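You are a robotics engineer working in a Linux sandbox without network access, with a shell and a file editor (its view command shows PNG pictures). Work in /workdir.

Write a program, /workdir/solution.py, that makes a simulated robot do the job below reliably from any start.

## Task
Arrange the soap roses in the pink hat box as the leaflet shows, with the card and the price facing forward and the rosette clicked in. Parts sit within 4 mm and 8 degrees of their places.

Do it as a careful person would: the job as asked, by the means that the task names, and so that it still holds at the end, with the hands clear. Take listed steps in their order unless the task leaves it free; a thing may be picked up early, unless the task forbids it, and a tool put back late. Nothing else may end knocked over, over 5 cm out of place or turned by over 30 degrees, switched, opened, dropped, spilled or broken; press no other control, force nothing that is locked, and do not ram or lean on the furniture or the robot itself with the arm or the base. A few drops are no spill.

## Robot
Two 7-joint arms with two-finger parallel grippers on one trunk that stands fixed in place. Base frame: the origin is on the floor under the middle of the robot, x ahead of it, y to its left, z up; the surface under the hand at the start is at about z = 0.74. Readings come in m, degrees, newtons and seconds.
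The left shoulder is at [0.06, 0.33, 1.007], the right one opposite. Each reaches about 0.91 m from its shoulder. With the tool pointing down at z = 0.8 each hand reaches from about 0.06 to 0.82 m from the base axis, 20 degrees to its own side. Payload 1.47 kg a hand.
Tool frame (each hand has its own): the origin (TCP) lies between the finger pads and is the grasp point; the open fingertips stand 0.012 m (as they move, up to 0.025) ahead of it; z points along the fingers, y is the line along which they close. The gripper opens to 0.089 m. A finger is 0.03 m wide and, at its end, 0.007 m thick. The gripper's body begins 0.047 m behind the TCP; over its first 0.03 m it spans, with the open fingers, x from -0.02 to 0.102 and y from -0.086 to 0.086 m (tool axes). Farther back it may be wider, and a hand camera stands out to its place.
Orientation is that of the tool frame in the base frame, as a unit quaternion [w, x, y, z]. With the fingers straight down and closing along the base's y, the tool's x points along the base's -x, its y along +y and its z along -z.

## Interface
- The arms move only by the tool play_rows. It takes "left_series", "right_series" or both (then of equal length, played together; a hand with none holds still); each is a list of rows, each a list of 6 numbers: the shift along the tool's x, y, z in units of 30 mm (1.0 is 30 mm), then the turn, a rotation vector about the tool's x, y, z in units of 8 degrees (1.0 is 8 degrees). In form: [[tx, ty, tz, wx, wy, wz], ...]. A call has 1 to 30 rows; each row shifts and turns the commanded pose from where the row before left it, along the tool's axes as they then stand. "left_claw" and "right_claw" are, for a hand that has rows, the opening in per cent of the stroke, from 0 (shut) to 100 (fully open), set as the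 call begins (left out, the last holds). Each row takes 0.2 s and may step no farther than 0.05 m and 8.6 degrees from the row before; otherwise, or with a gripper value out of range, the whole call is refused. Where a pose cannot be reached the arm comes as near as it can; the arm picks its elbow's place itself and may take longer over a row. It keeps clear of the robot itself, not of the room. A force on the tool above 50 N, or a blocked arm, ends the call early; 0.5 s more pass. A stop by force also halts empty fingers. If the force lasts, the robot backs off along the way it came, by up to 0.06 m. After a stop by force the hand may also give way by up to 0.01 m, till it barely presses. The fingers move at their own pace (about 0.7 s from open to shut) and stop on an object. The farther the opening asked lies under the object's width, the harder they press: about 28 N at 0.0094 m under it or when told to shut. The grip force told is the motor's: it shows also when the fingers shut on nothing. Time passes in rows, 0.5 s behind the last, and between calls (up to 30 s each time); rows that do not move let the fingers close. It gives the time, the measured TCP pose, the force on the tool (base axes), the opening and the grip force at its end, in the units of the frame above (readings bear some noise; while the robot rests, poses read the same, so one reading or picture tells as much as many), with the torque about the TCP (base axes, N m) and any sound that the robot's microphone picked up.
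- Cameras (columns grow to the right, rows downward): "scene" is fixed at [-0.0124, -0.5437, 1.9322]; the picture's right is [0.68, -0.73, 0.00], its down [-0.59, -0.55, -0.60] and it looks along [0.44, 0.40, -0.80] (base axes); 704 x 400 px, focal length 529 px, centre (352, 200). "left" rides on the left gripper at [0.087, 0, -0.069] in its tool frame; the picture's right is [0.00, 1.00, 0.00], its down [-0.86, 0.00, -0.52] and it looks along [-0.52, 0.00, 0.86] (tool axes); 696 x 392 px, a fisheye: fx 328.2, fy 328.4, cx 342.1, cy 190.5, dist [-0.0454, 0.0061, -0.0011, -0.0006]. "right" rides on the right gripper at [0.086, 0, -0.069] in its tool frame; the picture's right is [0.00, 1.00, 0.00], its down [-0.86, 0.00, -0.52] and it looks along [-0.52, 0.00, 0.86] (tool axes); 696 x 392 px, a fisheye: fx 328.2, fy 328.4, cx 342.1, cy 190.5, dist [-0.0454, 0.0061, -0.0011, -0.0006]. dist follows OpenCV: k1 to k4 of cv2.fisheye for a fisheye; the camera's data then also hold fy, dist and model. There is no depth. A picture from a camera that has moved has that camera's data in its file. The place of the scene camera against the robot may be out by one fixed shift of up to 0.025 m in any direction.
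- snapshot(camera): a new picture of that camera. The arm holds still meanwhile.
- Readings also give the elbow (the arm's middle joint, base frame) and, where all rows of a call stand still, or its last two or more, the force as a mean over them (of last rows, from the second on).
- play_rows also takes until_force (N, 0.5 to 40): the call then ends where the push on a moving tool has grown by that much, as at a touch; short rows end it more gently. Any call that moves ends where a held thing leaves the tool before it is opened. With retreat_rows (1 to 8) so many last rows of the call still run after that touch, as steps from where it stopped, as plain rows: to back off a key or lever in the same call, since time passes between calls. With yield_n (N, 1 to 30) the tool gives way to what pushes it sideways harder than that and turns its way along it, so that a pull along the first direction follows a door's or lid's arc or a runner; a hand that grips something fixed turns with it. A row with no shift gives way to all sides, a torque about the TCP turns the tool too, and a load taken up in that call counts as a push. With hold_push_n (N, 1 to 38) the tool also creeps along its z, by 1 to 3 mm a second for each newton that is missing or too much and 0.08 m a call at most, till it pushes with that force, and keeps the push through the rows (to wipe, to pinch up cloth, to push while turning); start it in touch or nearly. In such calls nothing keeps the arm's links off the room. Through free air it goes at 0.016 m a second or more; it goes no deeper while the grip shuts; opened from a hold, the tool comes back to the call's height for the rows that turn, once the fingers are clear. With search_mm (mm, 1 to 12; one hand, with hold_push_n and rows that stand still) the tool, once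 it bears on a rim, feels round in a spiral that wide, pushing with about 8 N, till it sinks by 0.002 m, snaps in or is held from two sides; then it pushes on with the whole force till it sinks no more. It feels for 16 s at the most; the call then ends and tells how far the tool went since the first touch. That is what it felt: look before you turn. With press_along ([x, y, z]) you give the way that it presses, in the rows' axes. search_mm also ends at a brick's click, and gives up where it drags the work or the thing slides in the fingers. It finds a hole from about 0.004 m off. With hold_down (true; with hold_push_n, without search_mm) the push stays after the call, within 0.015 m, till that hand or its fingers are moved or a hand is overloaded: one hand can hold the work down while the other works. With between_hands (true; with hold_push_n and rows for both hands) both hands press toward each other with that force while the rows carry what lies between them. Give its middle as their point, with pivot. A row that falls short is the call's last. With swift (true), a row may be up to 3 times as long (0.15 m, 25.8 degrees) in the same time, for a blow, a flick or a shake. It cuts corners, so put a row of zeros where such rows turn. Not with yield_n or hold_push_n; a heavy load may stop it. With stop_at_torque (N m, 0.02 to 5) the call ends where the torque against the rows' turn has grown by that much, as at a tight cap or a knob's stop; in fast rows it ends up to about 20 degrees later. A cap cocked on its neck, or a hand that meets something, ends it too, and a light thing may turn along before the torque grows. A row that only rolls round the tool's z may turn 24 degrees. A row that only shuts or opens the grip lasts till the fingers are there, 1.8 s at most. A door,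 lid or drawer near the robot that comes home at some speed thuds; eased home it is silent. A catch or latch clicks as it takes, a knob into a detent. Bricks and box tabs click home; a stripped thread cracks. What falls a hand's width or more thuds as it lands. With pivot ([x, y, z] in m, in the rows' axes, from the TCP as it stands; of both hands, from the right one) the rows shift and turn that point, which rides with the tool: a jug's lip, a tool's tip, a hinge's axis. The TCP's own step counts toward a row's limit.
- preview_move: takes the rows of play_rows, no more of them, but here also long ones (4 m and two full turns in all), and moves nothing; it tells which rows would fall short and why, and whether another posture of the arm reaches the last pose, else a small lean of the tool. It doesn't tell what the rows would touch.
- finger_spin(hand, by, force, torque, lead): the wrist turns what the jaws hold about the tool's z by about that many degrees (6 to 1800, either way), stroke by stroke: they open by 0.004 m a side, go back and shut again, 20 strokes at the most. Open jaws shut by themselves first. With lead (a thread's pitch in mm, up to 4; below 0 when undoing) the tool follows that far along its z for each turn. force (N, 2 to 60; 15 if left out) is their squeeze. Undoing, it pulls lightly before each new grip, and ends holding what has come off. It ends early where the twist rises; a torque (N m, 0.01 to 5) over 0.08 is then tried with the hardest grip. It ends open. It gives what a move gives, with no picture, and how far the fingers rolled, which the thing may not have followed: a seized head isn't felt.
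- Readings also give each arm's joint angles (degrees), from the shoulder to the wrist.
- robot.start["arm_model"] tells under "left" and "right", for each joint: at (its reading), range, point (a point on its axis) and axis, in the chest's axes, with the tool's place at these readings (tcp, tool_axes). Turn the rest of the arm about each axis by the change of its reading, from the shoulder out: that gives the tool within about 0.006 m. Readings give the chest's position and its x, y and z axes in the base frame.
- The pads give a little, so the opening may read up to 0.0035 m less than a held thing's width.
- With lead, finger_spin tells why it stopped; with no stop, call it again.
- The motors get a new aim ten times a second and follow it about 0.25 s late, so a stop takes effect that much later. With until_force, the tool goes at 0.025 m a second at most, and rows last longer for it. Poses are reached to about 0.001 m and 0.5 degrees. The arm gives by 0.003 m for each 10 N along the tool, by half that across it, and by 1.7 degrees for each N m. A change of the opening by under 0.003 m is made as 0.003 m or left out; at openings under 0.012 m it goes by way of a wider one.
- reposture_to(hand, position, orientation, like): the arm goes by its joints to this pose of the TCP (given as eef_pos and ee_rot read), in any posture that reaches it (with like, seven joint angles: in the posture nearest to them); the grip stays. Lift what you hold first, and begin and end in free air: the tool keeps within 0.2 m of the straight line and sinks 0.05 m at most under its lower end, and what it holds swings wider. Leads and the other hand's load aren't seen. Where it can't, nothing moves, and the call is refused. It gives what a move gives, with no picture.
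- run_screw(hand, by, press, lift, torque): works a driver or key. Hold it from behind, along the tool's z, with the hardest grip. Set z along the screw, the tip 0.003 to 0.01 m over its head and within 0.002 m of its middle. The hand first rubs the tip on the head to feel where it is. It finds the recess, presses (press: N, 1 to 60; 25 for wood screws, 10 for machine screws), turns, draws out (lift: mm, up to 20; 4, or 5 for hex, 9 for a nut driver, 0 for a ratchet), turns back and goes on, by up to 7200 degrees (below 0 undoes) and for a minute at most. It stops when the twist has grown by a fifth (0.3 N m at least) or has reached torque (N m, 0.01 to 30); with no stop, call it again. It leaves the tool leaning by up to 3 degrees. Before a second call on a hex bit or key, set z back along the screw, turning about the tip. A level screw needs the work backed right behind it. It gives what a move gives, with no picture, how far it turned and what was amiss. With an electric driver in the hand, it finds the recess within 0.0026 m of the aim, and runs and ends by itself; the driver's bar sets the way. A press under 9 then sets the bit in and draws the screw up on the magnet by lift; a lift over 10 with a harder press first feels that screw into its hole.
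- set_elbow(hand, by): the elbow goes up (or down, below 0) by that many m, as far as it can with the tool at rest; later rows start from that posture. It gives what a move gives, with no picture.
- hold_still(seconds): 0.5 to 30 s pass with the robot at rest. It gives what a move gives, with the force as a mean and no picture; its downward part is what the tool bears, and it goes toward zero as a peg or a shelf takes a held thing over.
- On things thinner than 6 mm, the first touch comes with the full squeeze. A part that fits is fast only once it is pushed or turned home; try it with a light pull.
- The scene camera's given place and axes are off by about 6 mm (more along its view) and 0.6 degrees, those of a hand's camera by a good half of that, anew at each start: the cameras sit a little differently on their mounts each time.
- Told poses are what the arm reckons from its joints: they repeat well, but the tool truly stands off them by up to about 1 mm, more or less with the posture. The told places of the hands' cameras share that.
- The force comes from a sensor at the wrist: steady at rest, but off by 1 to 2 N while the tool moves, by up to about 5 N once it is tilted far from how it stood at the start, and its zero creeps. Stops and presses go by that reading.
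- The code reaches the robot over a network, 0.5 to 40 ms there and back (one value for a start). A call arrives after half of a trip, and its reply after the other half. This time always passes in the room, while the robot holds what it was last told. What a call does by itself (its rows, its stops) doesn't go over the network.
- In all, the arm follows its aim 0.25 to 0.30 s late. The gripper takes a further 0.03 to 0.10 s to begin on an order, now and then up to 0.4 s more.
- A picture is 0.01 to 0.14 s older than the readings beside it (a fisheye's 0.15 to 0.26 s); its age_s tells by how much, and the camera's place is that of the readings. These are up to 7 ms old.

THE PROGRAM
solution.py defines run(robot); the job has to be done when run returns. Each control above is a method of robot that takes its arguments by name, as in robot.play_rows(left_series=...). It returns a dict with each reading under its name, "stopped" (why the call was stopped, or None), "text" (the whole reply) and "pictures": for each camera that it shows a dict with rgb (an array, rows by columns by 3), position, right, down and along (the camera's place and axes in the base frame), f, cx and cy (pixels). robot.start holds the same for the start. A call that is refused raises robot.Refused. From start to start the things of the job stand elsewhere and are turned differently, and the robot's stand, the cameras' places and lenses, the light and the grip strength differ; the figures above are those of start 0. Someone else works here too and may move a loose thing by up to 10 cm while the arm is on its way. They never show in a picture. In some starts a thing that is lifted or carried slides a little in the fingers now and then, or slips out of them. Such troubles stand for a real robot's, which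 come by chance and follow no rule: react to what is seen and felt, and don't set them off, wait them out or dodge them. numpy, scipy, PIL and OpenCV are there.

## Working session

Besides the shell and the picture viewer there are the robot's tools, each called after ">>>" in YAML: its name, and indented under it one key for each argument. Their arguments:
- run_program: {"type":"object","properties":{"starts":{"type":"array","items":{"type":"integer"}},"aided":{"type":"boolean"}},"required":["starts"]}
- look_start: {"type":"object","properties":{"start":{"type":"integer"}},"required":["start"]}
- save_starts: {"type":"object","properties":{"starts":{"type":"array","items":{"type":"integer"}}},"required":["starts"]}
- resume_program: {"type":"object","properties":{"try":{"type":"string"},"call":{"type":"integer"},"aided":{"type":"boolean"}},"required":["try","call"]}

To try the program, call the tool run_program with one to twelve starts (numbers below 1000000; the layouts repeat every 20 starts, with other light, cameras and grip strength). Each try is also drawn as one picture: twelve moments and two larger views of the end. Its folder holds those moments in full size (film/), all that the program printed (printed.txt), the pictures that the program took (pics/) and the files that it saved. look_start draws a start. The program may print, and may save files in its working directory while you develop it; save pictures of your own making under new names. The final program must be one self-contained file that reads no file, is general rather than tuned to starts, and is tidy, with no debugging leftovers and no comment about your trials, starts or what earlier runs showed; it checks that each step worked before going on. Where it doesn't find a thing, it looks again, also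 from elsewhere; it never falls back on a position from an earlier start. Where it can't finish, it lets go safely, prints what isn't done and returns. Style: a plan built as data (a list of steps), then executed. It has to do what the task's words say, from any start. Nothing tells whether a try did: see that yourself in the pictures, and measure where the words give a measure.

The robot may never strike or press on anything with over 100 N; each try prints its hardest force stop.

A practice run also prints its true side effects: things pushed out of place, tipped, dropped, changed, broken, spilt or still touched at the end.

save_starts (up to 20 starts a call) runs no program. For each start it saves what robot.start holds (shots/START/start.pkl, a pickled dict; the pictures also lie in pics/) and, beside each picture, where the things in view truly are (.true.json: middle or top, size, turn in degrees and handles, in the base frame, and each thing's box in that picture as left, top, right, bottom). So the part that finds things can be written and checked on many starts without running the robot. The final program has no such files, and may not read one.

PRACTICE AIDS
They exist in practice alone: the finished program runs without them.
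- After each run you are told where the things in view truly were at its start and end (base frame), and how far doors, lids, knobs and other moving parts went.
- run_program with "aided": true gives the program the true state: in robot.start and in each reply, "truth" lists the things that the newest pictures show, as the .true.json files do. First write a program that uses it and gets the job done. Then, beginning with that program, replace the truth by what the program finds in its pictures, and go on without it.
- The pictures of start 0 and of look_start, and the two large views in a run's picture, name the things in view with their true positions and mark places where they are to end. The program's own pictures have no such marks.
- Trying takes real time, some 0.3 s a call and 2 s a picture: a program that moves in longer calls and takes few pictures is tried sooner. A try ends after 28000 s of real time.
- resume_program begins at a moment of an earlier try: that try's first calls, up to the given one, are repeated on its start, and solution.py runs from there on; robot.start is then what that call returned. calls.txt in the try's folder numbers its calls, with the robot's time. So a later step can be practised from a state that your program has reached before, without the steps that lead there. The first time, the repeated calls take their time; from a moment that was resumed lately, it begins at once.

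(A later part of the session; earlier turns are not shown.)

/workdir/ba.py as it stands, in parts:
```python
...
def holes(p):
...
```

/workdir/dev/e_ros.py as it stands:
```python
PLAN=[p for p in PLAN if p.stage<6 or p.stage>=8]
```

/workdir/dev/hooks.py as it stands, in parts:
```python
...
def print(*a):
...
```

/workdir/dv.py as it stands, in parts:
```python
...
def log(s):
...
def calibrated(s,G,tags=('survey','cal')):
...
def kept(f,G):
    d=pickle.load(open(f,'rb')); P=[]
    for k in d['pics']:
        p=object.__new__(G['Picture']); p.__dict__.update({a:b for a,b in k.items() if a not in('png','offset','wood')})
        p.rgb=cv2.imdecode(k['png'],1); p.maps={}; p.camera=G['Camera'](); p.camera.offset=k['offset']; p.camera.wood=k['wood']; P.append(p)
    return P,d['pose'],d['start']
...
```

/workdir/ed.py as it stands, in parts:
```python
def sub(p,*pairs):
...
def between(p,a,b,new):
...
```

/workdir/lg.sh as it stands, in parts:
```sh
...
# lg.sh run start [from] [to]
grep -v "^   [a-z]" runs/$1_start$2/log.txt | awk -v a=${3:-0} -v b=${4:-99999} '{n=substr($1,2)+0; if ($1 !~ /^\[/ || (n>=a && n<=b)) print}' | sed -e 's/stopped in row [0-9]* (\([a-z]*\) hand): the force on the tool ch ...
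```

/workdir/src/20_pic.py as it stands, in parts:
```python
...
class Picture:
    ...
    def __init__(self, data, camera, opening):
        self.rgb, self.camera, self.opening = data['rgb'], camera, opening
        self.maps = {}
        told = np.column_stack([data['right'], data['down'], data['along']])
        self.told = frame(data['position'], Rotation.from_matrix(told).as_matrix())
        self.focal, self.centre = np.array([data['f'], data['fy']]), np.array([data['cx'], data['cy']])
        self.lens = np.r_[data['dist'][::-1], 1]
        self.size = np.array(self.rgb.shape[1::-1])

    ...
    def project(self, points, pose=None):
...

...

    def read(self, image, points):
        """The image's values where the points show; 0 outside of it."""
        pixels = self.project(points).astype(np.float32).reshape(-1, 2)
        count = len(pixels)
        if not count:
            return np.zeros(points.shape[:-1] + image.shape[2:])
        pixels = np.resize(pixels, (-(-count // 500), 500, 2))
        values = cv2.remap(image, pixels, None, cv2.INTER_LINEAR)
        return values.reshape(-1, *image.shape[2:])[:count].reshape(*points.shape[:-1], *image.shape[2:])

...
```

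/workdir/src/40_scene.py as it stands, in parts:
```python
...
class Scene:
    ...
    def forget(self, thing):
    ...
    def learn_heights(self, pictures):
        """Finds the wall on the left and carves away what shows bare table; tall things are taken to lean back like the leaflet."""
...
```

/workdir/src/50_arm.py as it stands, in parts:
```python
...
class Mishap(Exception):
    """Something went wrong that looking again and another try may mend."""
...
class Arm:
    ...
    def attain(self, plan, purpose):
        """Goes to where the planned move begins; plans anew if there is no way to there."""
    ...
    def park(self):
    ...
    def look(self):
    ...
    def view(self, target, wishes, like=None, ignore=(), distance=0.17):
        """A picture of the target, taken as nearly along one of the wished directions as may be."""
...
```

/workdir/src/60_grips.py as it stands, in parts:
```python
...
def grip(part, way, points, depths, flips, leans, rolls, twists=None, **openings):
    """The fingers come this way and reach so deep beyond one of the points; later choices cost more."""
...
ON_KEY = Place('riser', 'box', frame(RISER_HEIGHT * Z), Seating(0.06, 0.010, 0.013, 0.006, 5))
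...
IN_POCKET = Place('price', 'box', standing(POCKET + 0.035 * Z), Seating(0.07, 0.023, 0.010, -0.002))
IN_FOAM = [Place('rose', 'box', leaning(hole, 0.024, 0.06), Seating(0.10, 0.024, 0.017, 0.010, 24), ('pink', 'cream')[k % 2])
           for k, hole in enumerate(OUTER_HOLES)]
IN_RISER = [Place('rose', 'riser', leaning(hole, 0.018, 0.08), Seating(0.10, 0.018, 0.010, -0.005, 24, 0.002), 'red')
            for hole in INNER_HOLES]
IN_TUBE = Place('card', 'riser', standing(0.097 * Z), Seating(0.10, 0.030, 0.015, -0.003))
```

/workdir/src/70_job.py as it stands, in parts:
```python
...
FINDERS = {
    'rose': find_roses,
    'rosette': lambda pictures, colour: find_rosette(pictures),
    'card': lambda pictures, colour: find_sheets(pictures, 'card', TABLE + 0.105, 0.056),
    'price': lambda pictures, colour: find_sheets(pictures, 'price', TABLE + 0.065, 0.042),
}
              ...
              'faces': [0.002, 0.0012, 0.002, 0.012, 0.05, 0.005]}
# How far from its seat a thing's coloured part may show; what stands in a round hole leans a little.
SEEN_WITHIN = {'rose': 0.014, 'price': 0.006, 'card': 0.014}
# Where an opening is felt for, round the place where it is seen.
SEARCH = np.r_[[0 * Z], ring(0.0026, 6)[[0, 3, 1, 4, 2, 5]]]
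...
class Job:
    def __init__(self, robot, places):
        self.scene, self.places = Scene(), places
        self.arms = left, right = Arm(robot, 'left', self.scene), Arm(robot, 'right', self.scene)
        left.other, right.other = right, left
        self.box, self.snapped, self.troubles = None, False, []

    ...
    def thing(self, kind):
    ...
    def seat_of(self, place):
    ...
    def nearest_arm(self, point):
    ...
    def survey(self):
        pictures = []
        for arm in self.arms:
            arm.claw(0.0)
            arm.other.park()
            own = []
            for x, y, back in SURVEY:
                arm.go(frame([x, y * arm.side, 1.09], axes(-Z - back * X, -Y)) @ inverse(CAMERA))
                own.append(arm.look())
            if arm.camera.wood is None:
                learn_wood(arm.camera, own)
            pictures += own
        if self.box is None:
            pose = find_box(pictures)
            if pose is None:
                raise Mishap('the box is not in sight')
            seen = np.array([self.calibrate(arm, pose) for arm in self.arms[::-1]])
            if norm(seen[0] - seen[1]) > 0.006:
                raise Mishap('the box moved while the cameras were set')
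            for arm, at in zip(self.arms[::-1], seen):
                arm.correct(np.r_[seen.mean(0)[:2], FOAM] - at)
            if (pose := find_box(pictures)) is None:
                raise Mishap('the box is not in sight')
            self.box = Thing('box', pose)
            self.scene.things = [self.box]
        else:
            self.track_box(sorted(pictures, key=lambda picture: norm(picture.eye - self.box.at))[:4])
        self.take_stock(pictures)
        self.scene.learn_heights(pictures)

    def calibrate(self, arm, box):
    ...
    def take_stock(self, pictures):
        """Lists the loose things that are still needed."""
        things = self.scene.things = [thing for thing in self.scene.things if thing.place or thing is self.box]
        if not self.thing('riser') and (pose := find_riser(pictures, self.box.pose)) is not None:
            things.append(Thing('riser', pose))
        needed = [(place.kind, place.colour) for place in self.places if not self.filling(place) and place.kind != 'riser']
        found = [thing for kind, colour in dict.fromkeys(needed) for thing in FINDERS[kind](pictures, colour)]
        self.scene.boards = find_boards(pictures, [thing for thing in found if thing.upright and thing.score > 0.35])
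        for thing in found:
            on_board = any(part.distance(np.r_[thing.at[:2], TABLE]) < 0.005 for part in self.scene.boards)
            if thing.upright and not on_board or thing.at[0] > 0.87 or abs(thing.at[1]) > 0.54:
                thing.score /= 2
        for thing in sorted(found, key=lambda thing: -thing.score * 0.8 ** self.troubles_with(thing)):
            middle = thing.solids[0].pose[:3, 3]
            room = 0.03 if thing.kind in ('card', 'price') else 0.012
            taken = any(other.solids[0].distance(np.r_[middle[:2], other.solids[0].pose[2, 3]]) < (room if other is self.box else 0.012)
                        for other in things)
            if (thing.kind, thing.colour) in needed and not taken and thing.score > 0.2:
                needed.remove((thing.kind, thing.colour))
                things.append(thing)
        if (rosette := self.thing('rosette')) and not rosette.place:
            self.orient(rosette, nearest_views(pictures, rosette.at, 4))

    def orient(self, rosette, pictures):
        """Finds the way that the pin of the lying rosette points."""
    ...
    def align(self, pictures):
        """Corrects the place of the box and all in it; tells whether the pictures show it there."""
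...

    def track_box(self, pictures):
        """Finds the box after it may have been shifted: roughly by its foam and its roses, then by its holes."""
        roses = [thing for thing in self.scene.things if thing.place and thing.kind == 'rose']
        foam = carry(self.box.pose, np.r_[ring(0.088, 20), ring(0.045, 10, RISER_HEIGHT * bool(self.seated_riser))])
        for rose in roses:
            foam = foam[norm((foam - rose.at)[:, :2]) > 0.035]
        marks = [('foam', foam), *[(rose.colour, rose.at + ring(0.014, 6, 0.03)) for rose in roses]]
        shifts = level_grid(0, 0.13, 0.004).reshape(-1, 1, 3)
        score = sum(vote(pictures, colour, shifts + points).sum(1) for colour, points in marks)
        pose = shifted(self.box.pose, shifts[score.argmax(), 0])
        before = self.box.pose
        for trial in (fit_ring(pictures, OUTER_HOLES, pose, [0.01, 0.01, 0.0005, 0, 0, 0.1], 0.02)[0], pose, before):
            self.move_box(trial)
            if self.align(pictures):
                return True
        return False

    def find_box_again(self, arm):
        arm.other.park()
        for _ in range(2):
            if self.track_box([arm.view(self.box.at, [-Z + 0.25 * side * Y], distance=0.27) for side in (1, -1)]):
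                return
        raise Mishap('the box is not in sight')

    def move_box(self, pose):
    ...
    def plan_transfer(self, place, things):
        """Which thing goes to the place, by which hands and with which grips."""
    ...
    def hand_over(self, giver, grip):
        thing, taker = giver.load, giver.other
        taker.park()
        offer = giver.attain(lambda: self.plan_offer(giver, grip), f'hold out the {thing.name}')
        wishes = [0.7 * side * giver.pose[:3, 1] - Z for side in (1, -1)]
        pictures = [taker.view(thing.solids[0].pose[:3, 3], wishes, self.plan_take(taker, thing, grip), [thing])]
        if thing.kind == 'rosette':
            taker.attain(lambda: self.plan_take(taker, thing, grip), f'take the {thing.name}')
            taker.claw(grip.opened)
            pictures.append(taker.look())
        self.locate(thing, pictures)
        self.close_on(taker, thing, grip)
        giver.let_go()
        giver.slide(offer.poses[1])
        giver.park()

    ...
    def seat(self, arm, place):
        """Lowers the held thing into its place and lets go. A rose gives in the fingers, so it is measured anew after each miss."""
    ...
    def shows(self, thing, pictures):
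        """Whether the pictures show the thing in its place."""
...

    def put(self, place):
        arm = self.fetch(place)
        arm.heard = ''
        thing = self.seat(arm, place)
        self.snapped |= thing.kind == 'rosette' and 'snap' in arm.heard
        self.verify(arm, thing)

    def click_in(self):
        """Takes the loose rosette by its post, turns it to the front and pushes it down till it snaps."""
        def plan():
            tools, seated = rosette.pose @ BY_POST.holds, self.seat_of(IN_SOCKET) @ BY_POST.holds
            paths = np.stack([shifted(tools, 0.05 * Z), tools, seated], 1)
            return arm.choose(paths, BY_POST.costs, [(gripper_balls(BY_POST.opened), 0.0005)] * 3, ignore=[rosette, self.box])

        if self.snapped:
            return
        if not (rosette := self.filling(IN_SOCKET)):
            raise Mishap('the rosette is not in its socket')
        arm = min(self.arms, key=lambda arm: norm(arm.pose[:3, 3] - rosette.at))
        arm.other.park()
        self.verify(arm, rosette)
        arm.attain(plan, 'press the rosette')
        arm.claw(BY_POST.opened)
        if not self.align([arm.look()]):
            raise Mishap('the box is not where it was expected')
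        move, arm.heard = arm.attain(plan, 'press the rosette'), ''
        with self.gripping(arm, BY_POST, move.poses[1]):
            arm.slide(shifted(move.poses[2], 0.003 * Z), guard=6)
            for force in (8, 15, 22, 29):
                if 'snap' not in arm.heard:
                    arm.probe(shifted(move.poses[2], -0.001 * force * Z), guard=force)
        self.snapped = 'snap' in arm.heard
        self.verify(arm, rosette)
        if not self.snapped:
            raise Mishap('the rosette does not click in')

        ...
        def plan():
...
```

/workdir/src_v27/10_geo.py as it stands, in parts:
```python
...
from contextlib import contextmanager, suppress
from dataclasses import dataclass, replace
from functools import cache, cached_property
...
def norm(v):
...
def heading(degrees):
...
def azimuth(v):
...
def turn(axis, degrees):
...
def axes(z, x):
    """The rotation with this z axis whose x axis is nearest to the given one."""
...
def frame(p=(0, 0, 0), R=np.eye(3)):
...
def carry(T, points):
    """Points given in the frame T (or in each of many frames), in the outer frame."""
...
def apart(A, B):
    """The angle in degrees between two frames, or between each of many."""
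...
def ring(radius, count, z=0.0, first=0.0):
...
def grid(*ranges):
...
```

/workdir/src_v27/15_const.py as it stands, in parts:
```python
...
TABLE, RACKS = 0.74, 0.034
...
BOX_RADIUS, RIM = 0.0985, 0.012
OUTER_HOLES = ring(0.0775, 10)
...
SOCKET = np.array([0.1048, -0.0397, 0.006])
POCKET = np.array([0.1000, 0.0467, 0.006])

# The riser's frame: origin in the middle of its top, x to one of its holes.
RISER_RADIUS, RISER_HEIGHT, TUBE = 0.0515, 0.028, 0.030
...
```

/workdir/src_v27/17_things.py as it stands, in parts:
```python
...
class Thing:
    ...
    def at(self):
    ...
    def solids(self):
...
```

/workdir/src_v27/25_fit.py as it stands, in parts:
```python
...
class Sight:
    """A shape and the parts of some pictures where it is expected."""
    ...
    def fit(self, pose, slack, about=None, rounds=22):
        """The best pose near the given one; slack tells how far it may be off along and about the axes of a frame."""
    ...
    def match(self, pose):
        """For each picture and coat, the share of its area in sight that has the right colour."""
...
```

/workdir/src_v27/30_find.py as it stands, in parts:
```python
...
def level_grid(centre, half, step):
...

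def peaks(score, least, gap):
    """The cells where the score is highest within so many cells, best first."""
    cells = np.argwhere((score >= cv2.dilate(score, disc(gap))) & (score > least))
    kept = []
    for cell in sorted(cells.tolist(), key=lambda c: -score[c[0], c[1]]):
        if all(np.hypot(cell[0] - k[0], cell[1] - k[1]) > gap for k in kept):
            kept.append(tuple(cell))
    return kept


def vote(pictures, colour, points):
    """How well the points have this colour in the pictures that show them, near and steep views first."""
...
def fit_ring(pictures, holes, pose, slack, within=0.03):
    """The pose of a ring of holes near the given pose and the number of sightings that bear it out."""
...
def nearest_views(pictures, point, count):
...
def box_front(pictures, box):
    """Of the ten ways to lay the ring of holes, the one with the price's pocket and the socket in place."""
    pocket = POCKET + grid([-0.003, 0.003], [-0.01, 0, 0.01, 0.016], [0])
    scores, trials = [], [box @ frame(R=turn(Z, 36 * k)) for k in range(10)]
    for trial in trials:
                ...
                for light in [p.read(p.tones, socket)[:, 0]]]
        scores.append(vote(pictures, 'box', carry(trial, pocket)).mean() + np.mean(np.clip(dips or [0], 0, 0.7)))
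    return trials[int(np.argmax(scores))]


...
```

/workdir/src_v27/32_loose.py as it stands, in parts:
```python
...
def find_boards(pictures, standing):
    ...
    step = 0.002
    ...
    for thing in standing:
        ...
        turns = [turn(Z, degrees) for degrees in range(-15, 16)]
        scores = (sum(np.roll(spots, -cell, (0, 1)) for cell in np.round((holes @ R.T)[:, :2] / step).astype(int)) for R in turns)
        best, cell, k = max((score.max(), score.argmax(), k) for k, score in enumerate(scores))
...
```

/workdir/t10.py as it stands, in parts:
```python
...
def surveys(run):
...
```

View /workdir/v/a.png

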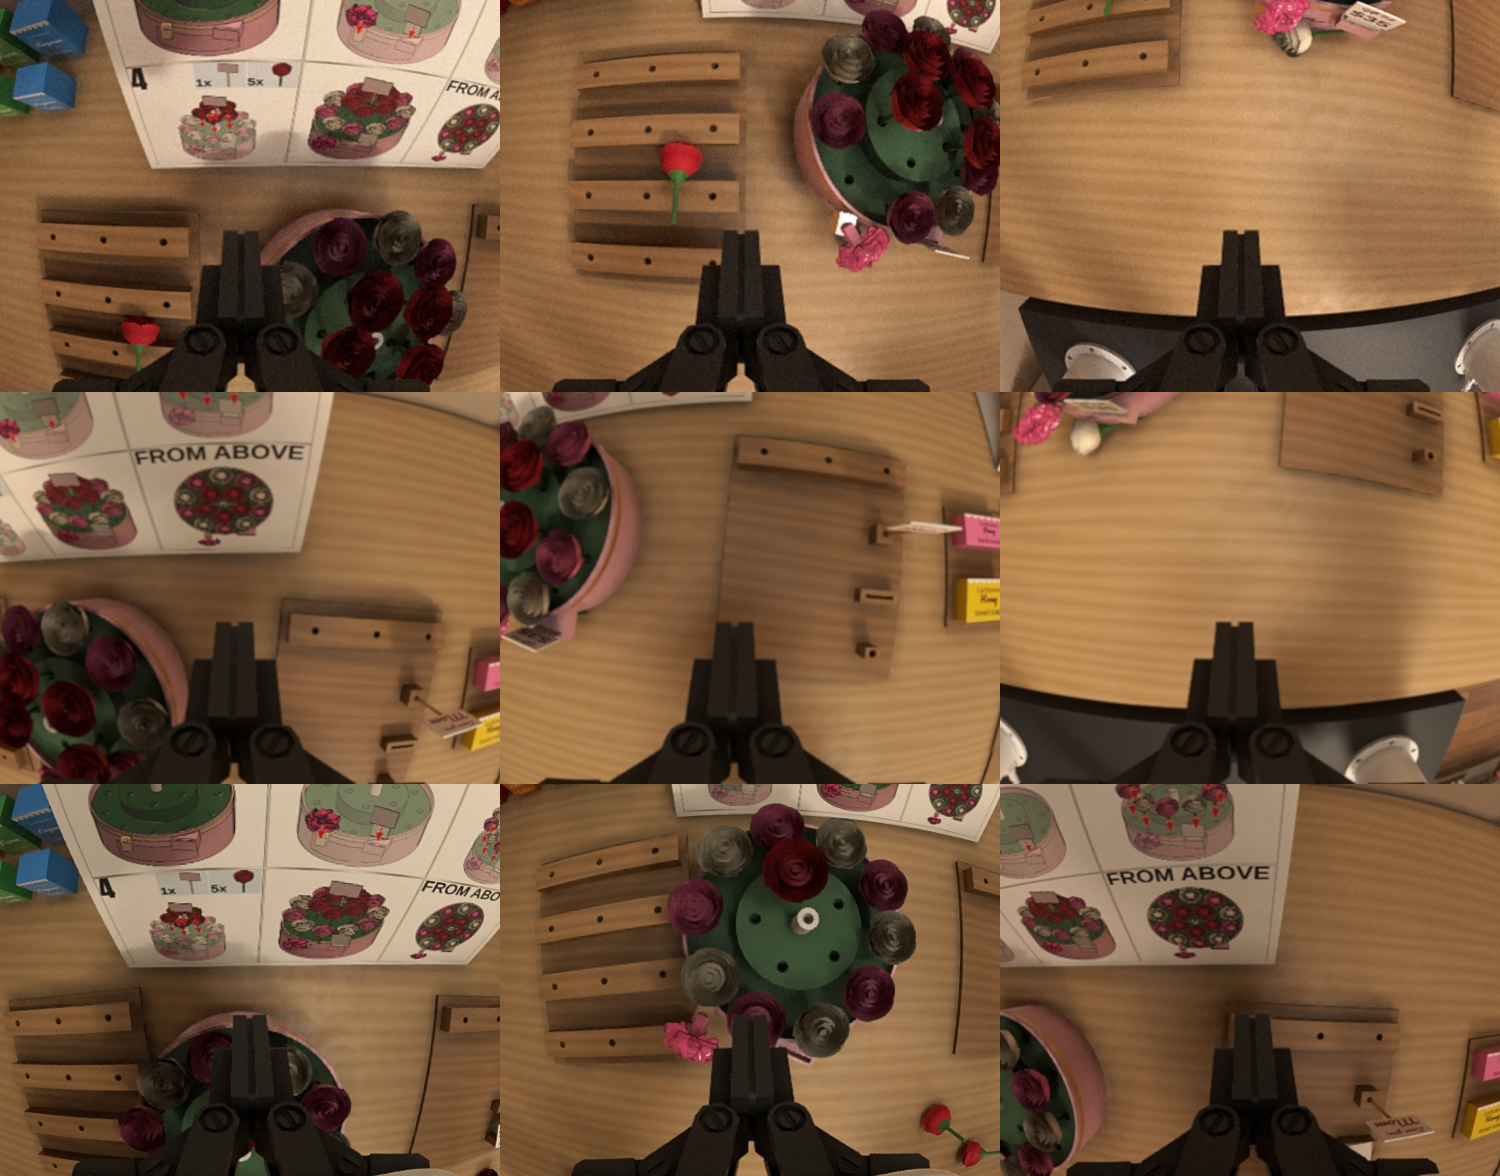

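```bash
cd /workdir; python - <<'E'
from ed import *
# screen
sub('src/20_pic.py',"        self.maps = {}\n","        self.maps, self.screen = {}, None\n",
'''        """The image's values where the points show; 0 outside of it."""
        pixels = self.project(points).astype(np.float32).reshape(-1, 2)
''','''        """The image's values where the points show; 0 outside of it and behind the screen."""
        pixels = self.project(points).astype(np.float32).reshape(-1, 2)
        if self.screen is not None:
            pixels[self.hides(points).ravel()] = -9
''','''    def read(self, image, points):
''','''    def hides(self, points):
        """Which of the points lie behind the screen, a drum as wide as the box, given by the middle of its top."""
        sight, off = self.eye - points, (self.screen - points)[..., :2]
        below = (self.screen[2] - points[..., 2]) / np.maximum(sight[..., 2], 1e-3)
        share = np.clip((off * sight[..., :2]).sum(-1) / (norm(sight[..., :2]) ** 2 + 1e-9), 0, below)
        return (below > 0) & (norm(off - share[..., None] * sight[..., :2]) < BOX_RADIUS)

    def behind(self, screen):
        picture = copy(self)
        picture.screen = screen
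        return picture

    def read(self, image, points):
''')
sub('src/10_geo.py',"from dataclasses","from copy import copy\nfrom dataclasses")
sub('dv.py',"p.maps={};","p.maps={}; p.screen=None;")
sub('src/30_find.py','''def peaks(score''','''def gather(image, offsets, step):
    """For each cell the sum of the image's values at these offsets from it."""
    return sum(np.roll(image, -cell, (0, 1)) for cell in np.round(offsets[:, :2] / step).astype(int))


def peaks(score''')
sub('src/32_loose.py',"(sum(np.roll(spots, -cell, (0, 1)) for cell in np.round((holes @ R.T)[:, :2] / step).astype(int)) for R in turns)","(gather(spots, holes @ R.T, step) for R in turns)")
between('src/70_job.py','    def track_box(self','    def find_box_again','''    def track_box(self, pictures):
        """Finds the box after it may have been shifted and turned: roughly by its colours, then by its holes."""
        before, step, swings = self.box.pose, 0.004, np.arange(-42, 43, 3)
        placed = [thing for thing in self.scene.things if thing.place]
        roses = [thing for thing in placed if thing.kind == 'rose']
        marks = [(rose.colour, rose.at + ring(0.014, 6, 0.03)) for rose in roses]
        marks += [('satin', thing.solids[0].pose[:3, 3] + ring(0.006, 8)) for thing in placed if thing.kind == 'rosette']
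        marks += [('box', carry(before, POCKET_TOP))]
        for foam in (ring(0.088, 20), ring(0.045, 10, RISER_HEIGHT * bool(self.seated_riser))):
            marks += [('foam', np.array([point for point in carry(before, foam) if all(norm((point - rose.at)[:2]) > 0.035 for rose in roses)]))]
        shifts, scores = level_grid(0, 0.26, step), -0.01 * np.abs(swings)[:, None, None]
        for colour, points in [mark for mark in marks if len(mark[1])]:
            shade = vote(pictures, colour, shifts + np.r_[self.box.at[:2], points[0, 2]])
            scores = scores + np.array([gather(shade, (points - self.box.at) @ turn(Z, swing).T, step) for swing in swings])
        k, i, j = np.unravel_index((scores * (norm(shifts) < 0.13)).argmax(), scores.shape)
        pose = frame(self.box.at + shifts[i, j], turn(Z, swings[k]) @ before[:3, :3])
        for trial in (fit_ring(pictures, OUTER_HOLES, pose, [0.01, 0.01, 0.0005, 0, 0, 0.1], 0.02)[0], pose, before):
            self.move_box(trial)
            if self.align(pictures):
                return True
        return False

''')
sub('src/15_const.py',"POCKET = np.array([0.1000, 0.0467, 0.006])\n","POCKET = np.array([0.1000, 0.0467, 0.006])\nPOCKET_TOP = POCKET + grid([-0.003, 0.003], [-0.01, 0, 0.01, 0.016], [0])\n")
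sub('src/30_find.py',"    pocket = POCKET + grid([-0.003, 0.003], [-0.01, 0, 0.01, 0.016], [0])\n","","carry(trial, pocket)","carry(trial, POCKET_TOP)")
sub('src/70_job.py','''        self.take_stock(pictures)
        self.scene.learn_heights(pictures)
''','''        if self.take_stock(pictures):
            self.take_stock(pictures + self.look_round())
        self.scene.learn_heights(pictures)

    def look_round(self):
        """Pictures of the bench all round the box's foot, each time from other places."""
        self.rounds += 1
        pictures = []
        for outward in ring(1, 8, first=17 * self.rounds):
            foot = np.r_[self.box.at[:2], TABLE + 0.02] + (BOX_RADIUS + 0.03) * outward
            arm = self.nearest_arm(outward)
            with suppress(Mishap):
                arm.other.park()
                pictures.append(arm.view(foot, [-Z - 0.7 * outward], distance=0.22))
        return pictures
''',"self.box, self.snapped, self.troubles = None, False, []","self.box, self.snapped, self.troubles, self.rounds = None, False, [], 0",
'''        """Lists the loose things that are still needed."""''','''        """Lists the loose things that are still needed; gives those of them that are not found."""''',
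'''        found = [thing for kind, colour in dict.fromkeys(needed) for thing in FINDERS[kind](pictures, colour)]
''','''        top = self.box.at + (0.05 if any(thing.kind == 'rose' for thing in things) else RIM) * Z
        screened = [picture.behind(top) for picture in pictures]
        found = [thing for kind, colour in dict.fromkeys(needed) for thing in FINDERS[kind](screened, colour)]
''','''            self.orient(rosette, nearest_views(pictures, rosette.at, 4))
''','''            self.orient(rosette, nearest_views(screened, rosette.at, 4))
        return needed
''')
# verification
between('src/70_job.py',"        if thing.kind == 'rosette':\n            sight, seat","    def put(self",'''        seat, (pivot, slack, within) = self.seat_of(thing.place), PLAY[thing.kind]
        sight = Sight(thing.coats, pictures, seat)
        pose = sight.fit(seat, slack, seat @ frame(pivot * Z))
        if thing.kind == 'rosette':
            thing.pose = pose
        return sight.match(pose).max(0).min() > 0.55 and norm(pose[:3, 3] - seat[:3, 3]) < within

    def verify(self, arm, thing):
        """Checks that the thing stays in its place; a doubt is settled by closer looks."""
        if thing.kind == 'rose' and self.shows(thing, [arm.look()]):
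            return
        ahead = -self.box.pose[:3, 0] * {'price': 0.7, 'card': 0.35}.get(thing.kind, 0.1)
        aside = self.box.pose[:3, 1]
        for swing in (0.35, 0.15):
            if self.shows(thing, [arm.view(thing.at, [ahead + side * swing * aside - Z], ignore=[thing], distance=0.18) for side in (1, -1)]):
                return
        self.scene.forget(thing)
        raise Mishap(f'the {thing.name} is not in its place')

''')
between('src/70_job.py',"# How far from its seat a thing's coloured","# Where an opening is felt","""# A seated thing has play about this point on its z axis, by so much, and may show so far from its seat.
PLAY = {'rose': (0, [0.001, 0.001, 0.001, 0, 0, 0], 0.014), 'rosette': (0, [0.0005, 0.0005, 0.002, 0.05, 0.05, 0.25], 0.006),
        'price': (0.045, [0.0005, 0.0005, 0.001, 0.03, 0.03, 0.03], 0.007), 'card': (0.085, [0.001, 0.001, 0.001, 0.05, 0.05, 0.1], 0.01)}
""")
sub('src/70_job.py',"""        def plan():
            tools, seated""","""        def plan(arm):
            tools, seated""","""        arm = min(self.arms, key=lambda arm: norm(arm.pose[:3, 3] - rosette.at))
        arm.other.park()
        self.verify(arm, rosette)
        arm.attain(plan, 'press the rosette')
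""","""        arm = min(self.arms, key=lambda arm: (not plan(arm), norm(arm.pose[:3, 3] - rosette.at)))
        arm.other.park()
        self.verify(arm, rosette)
        arm.attain(lambda: plan(arm), 'press the rosette')
""","arm.attain(plan, 'press the rosette'), ''","arm.attain(lambda: plan(arm), 'press the rosette'), ''","ignore=[rosette, self.box])","ignore=[rosette, self.box, arm.other])")
E
cat > t20.py <<'E'
from t10 import *
class R: start=log(20)['start']
def mkjob(box,skip=(),riser=0):
    job=Job(R,[s.place for s in PLAN if s.place]); job.box=Thing('box',box); job.scene.things=[job.box]
    job.scene.things.append(Thing('riser',box@ON_KEY.pose@frame(R=turn(Z,riser)),place=ON_KEY))
    for p in job.places[1:]:
        if p not in skip: job.scene.things.append(Thing(p.kind,job.seat_of(p),p.colour,place=p))
    return job
if __name__=='__main__':
    import time
    P=surveys('026_start79')[-1]
    job=mkjob(frame([0.6251,0.0525,.81],turn(Z,177.7)),[IN_POCKET,IN_TUBE]+IN_RISER[:2]+IN_RISER[3:],0); t=time.time()
    print(job.track_box(sorted(P,key=lambda p:norm(p.eye-job.box.at))[:4]),job.box.at,azimuth(job.box.pose[:3,0]),time.time()-t)
    P=surveys('026_start77')[-1]
    job=mkjob(frame([0.632,0.026,.81],turn(Z,167)),[IN_FOAM[9],IN_TUBE,IN_RISER[0]])
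    print(job.track_box(sorted(P,key=lambda p:norm(p.eye-job.box.at))[:4]),job.box.at,azimuth(job.box.pose[:3,0]))
    print(job.take_stock(P),[(t.name,t.at,t.pose[:3,2],t.score) for t in job.scene.things if not t.place])
    job.scene.learn_heights(P)
    job.scene.things=[t for t in job.scene.things if t.place or t.colour!='cream']
    t=Thing('rose',frame([0.524,0.033,0.753],axes(heading(113)*.966-.259*Z,Z)),'cream'); 
    for u in (heading(113),heading(-67)):
        t.pose=frame([0.524,0.033,0.753],axes(u*.966-.259*Z,Z)); job.scene.things.append(t)
        r=job.plan_transfer(IN_FOAM[9],[t]); print(r and (r.arm.name,r.grip.part,r.cost,r.move.poses[2][:3,2]))
        job.scene.things.pop()
    for s in range(20,40):
        L,P,box,ris=calibrated(s,globals(),('survey',)); out=[]
        job=Job(R,[s.place for s in PLAN if s.place]); job.box=Thing('box',box); job.scene.things=[job.box]
        for d,a in (([.06,-.05,0],25),([-.03,.08,0],-28)):
            job.box.pose=frame(box[:3,3]+d,turn(Z,a)@box[:3,:3]); ok=job.track_box(sorted(P,key=lambda p:norm(p.eye-job.box.at))[:4]); out.append((ok,round(norm(job.box.at-box[:3,3])*1000),round(apart(job.box.pose,box))))
        job.box.pose=box; print(s,out,job.take_stock(P),'%.2f'%min(t.score for t in job.scene.things if t.score))
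E
python t20.py 2>&1 | sed 's/np.float64//g' | cut -c1-400
```

```text
True [0.6121 0.1356 0.8105] 154.91247774006422 0.7091078758239746
True [0.6276 0.028  0.81  ] 166.19373437657308
[('rose', 'cream'), ('card', '')] [('box', array([0.6276, 0.028 , 0.81  ]), array([0., 0., 1.]), 0.0), ('red rose', array([0.5755, 0.2445, 0.7789]), array([-0.9   ,  0.0204,  0.4353]), np.float32(0.53879833))]
None
None
20 [(True, 0, 0), (True, 0, 0)] [] 0.49
21 [(True, 0, 72), (True, 0, 0)] [] 0.37
22 [(True, 1, 0), (True, 0, 0)] [] 0.48
23 [(True, 0, 0), (True, 1, 0)] [] 0.60
24 [(True, 0, 0), (True, 0, 0)] [] 0.52
25 [(True, 2, 0), (True, 0, 0)] [] 0.63
26 [(True, 0, 0), (True, 0, 0)] [] 0.48
27 [(True, 0, 0), (True, 0, 0)] [] 0.47
28 [(True, 0, 0), (True, 0, 0)] [] 0.53
29 [(True, 1, 0), (True, 0, 0)] [] 0.52
30 [(True, 0, 0), (True, 0, 0)] [] 0.42
31 [(True, 0, 0), (True, 0, 0)] [] 0.60
32 [(True, 0, 0), (True, 1, 0)] [] 0.30
33 [(True, 0, 0), (True, 0, 0)] [] 0.53
34 [(True, 0, 0), (True, 0, 0)] [] 0.39
35 [(True, 0, 0), (True, 0, 0)] [] 0.48
36 [(True, 0, 0), (True, 1, 0)] [] 0.50
37 [(True, 1, 0), (True, 1, 0)] [] 0.49
38 [(True, 0, 0), (True, 0, 0)] [] 0.27
39 [(True, 0, 0), (True, 0, 0)] [] 0.44
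```

```bash
cd /workdir; ls; wc -l src/*.py
```

```text
a.txt
b.txt
ba.py
cal.pkl
dbg1.py
dbg2.py
dbg3.py
dbg4.py
dev
dv.py
ed.py
fake.py
lg.sh
mk.py
mont.py
pics
runs
shots
solution.py
src
src_v23
src_v26
src_v27
start0
t1.py
t10.py
t11.py
t12.py
t13.py
t14.py
t15.py
t16.py
t17.py
t18.py
t19.py
t2.py
t20.py
t3.py
t4.py
t5.py
t6.py
t7.py
t8.py
t9.py
tools.py
tr.py
v
x005.pkl
  169 src/10_geo.py
   34 src/15_const.py
  124 src/17_things.py
  142 src/20_pic.py
  104 src/25_fit.py
  175 src/30_find.py
  115 src/32_loose.py
   54 src/40_scene.py
  325 src/50_arm.py
  118 src/60_grips.py
  591 src/70_job.py
   64 src/90_plan.py
 2015 total
```

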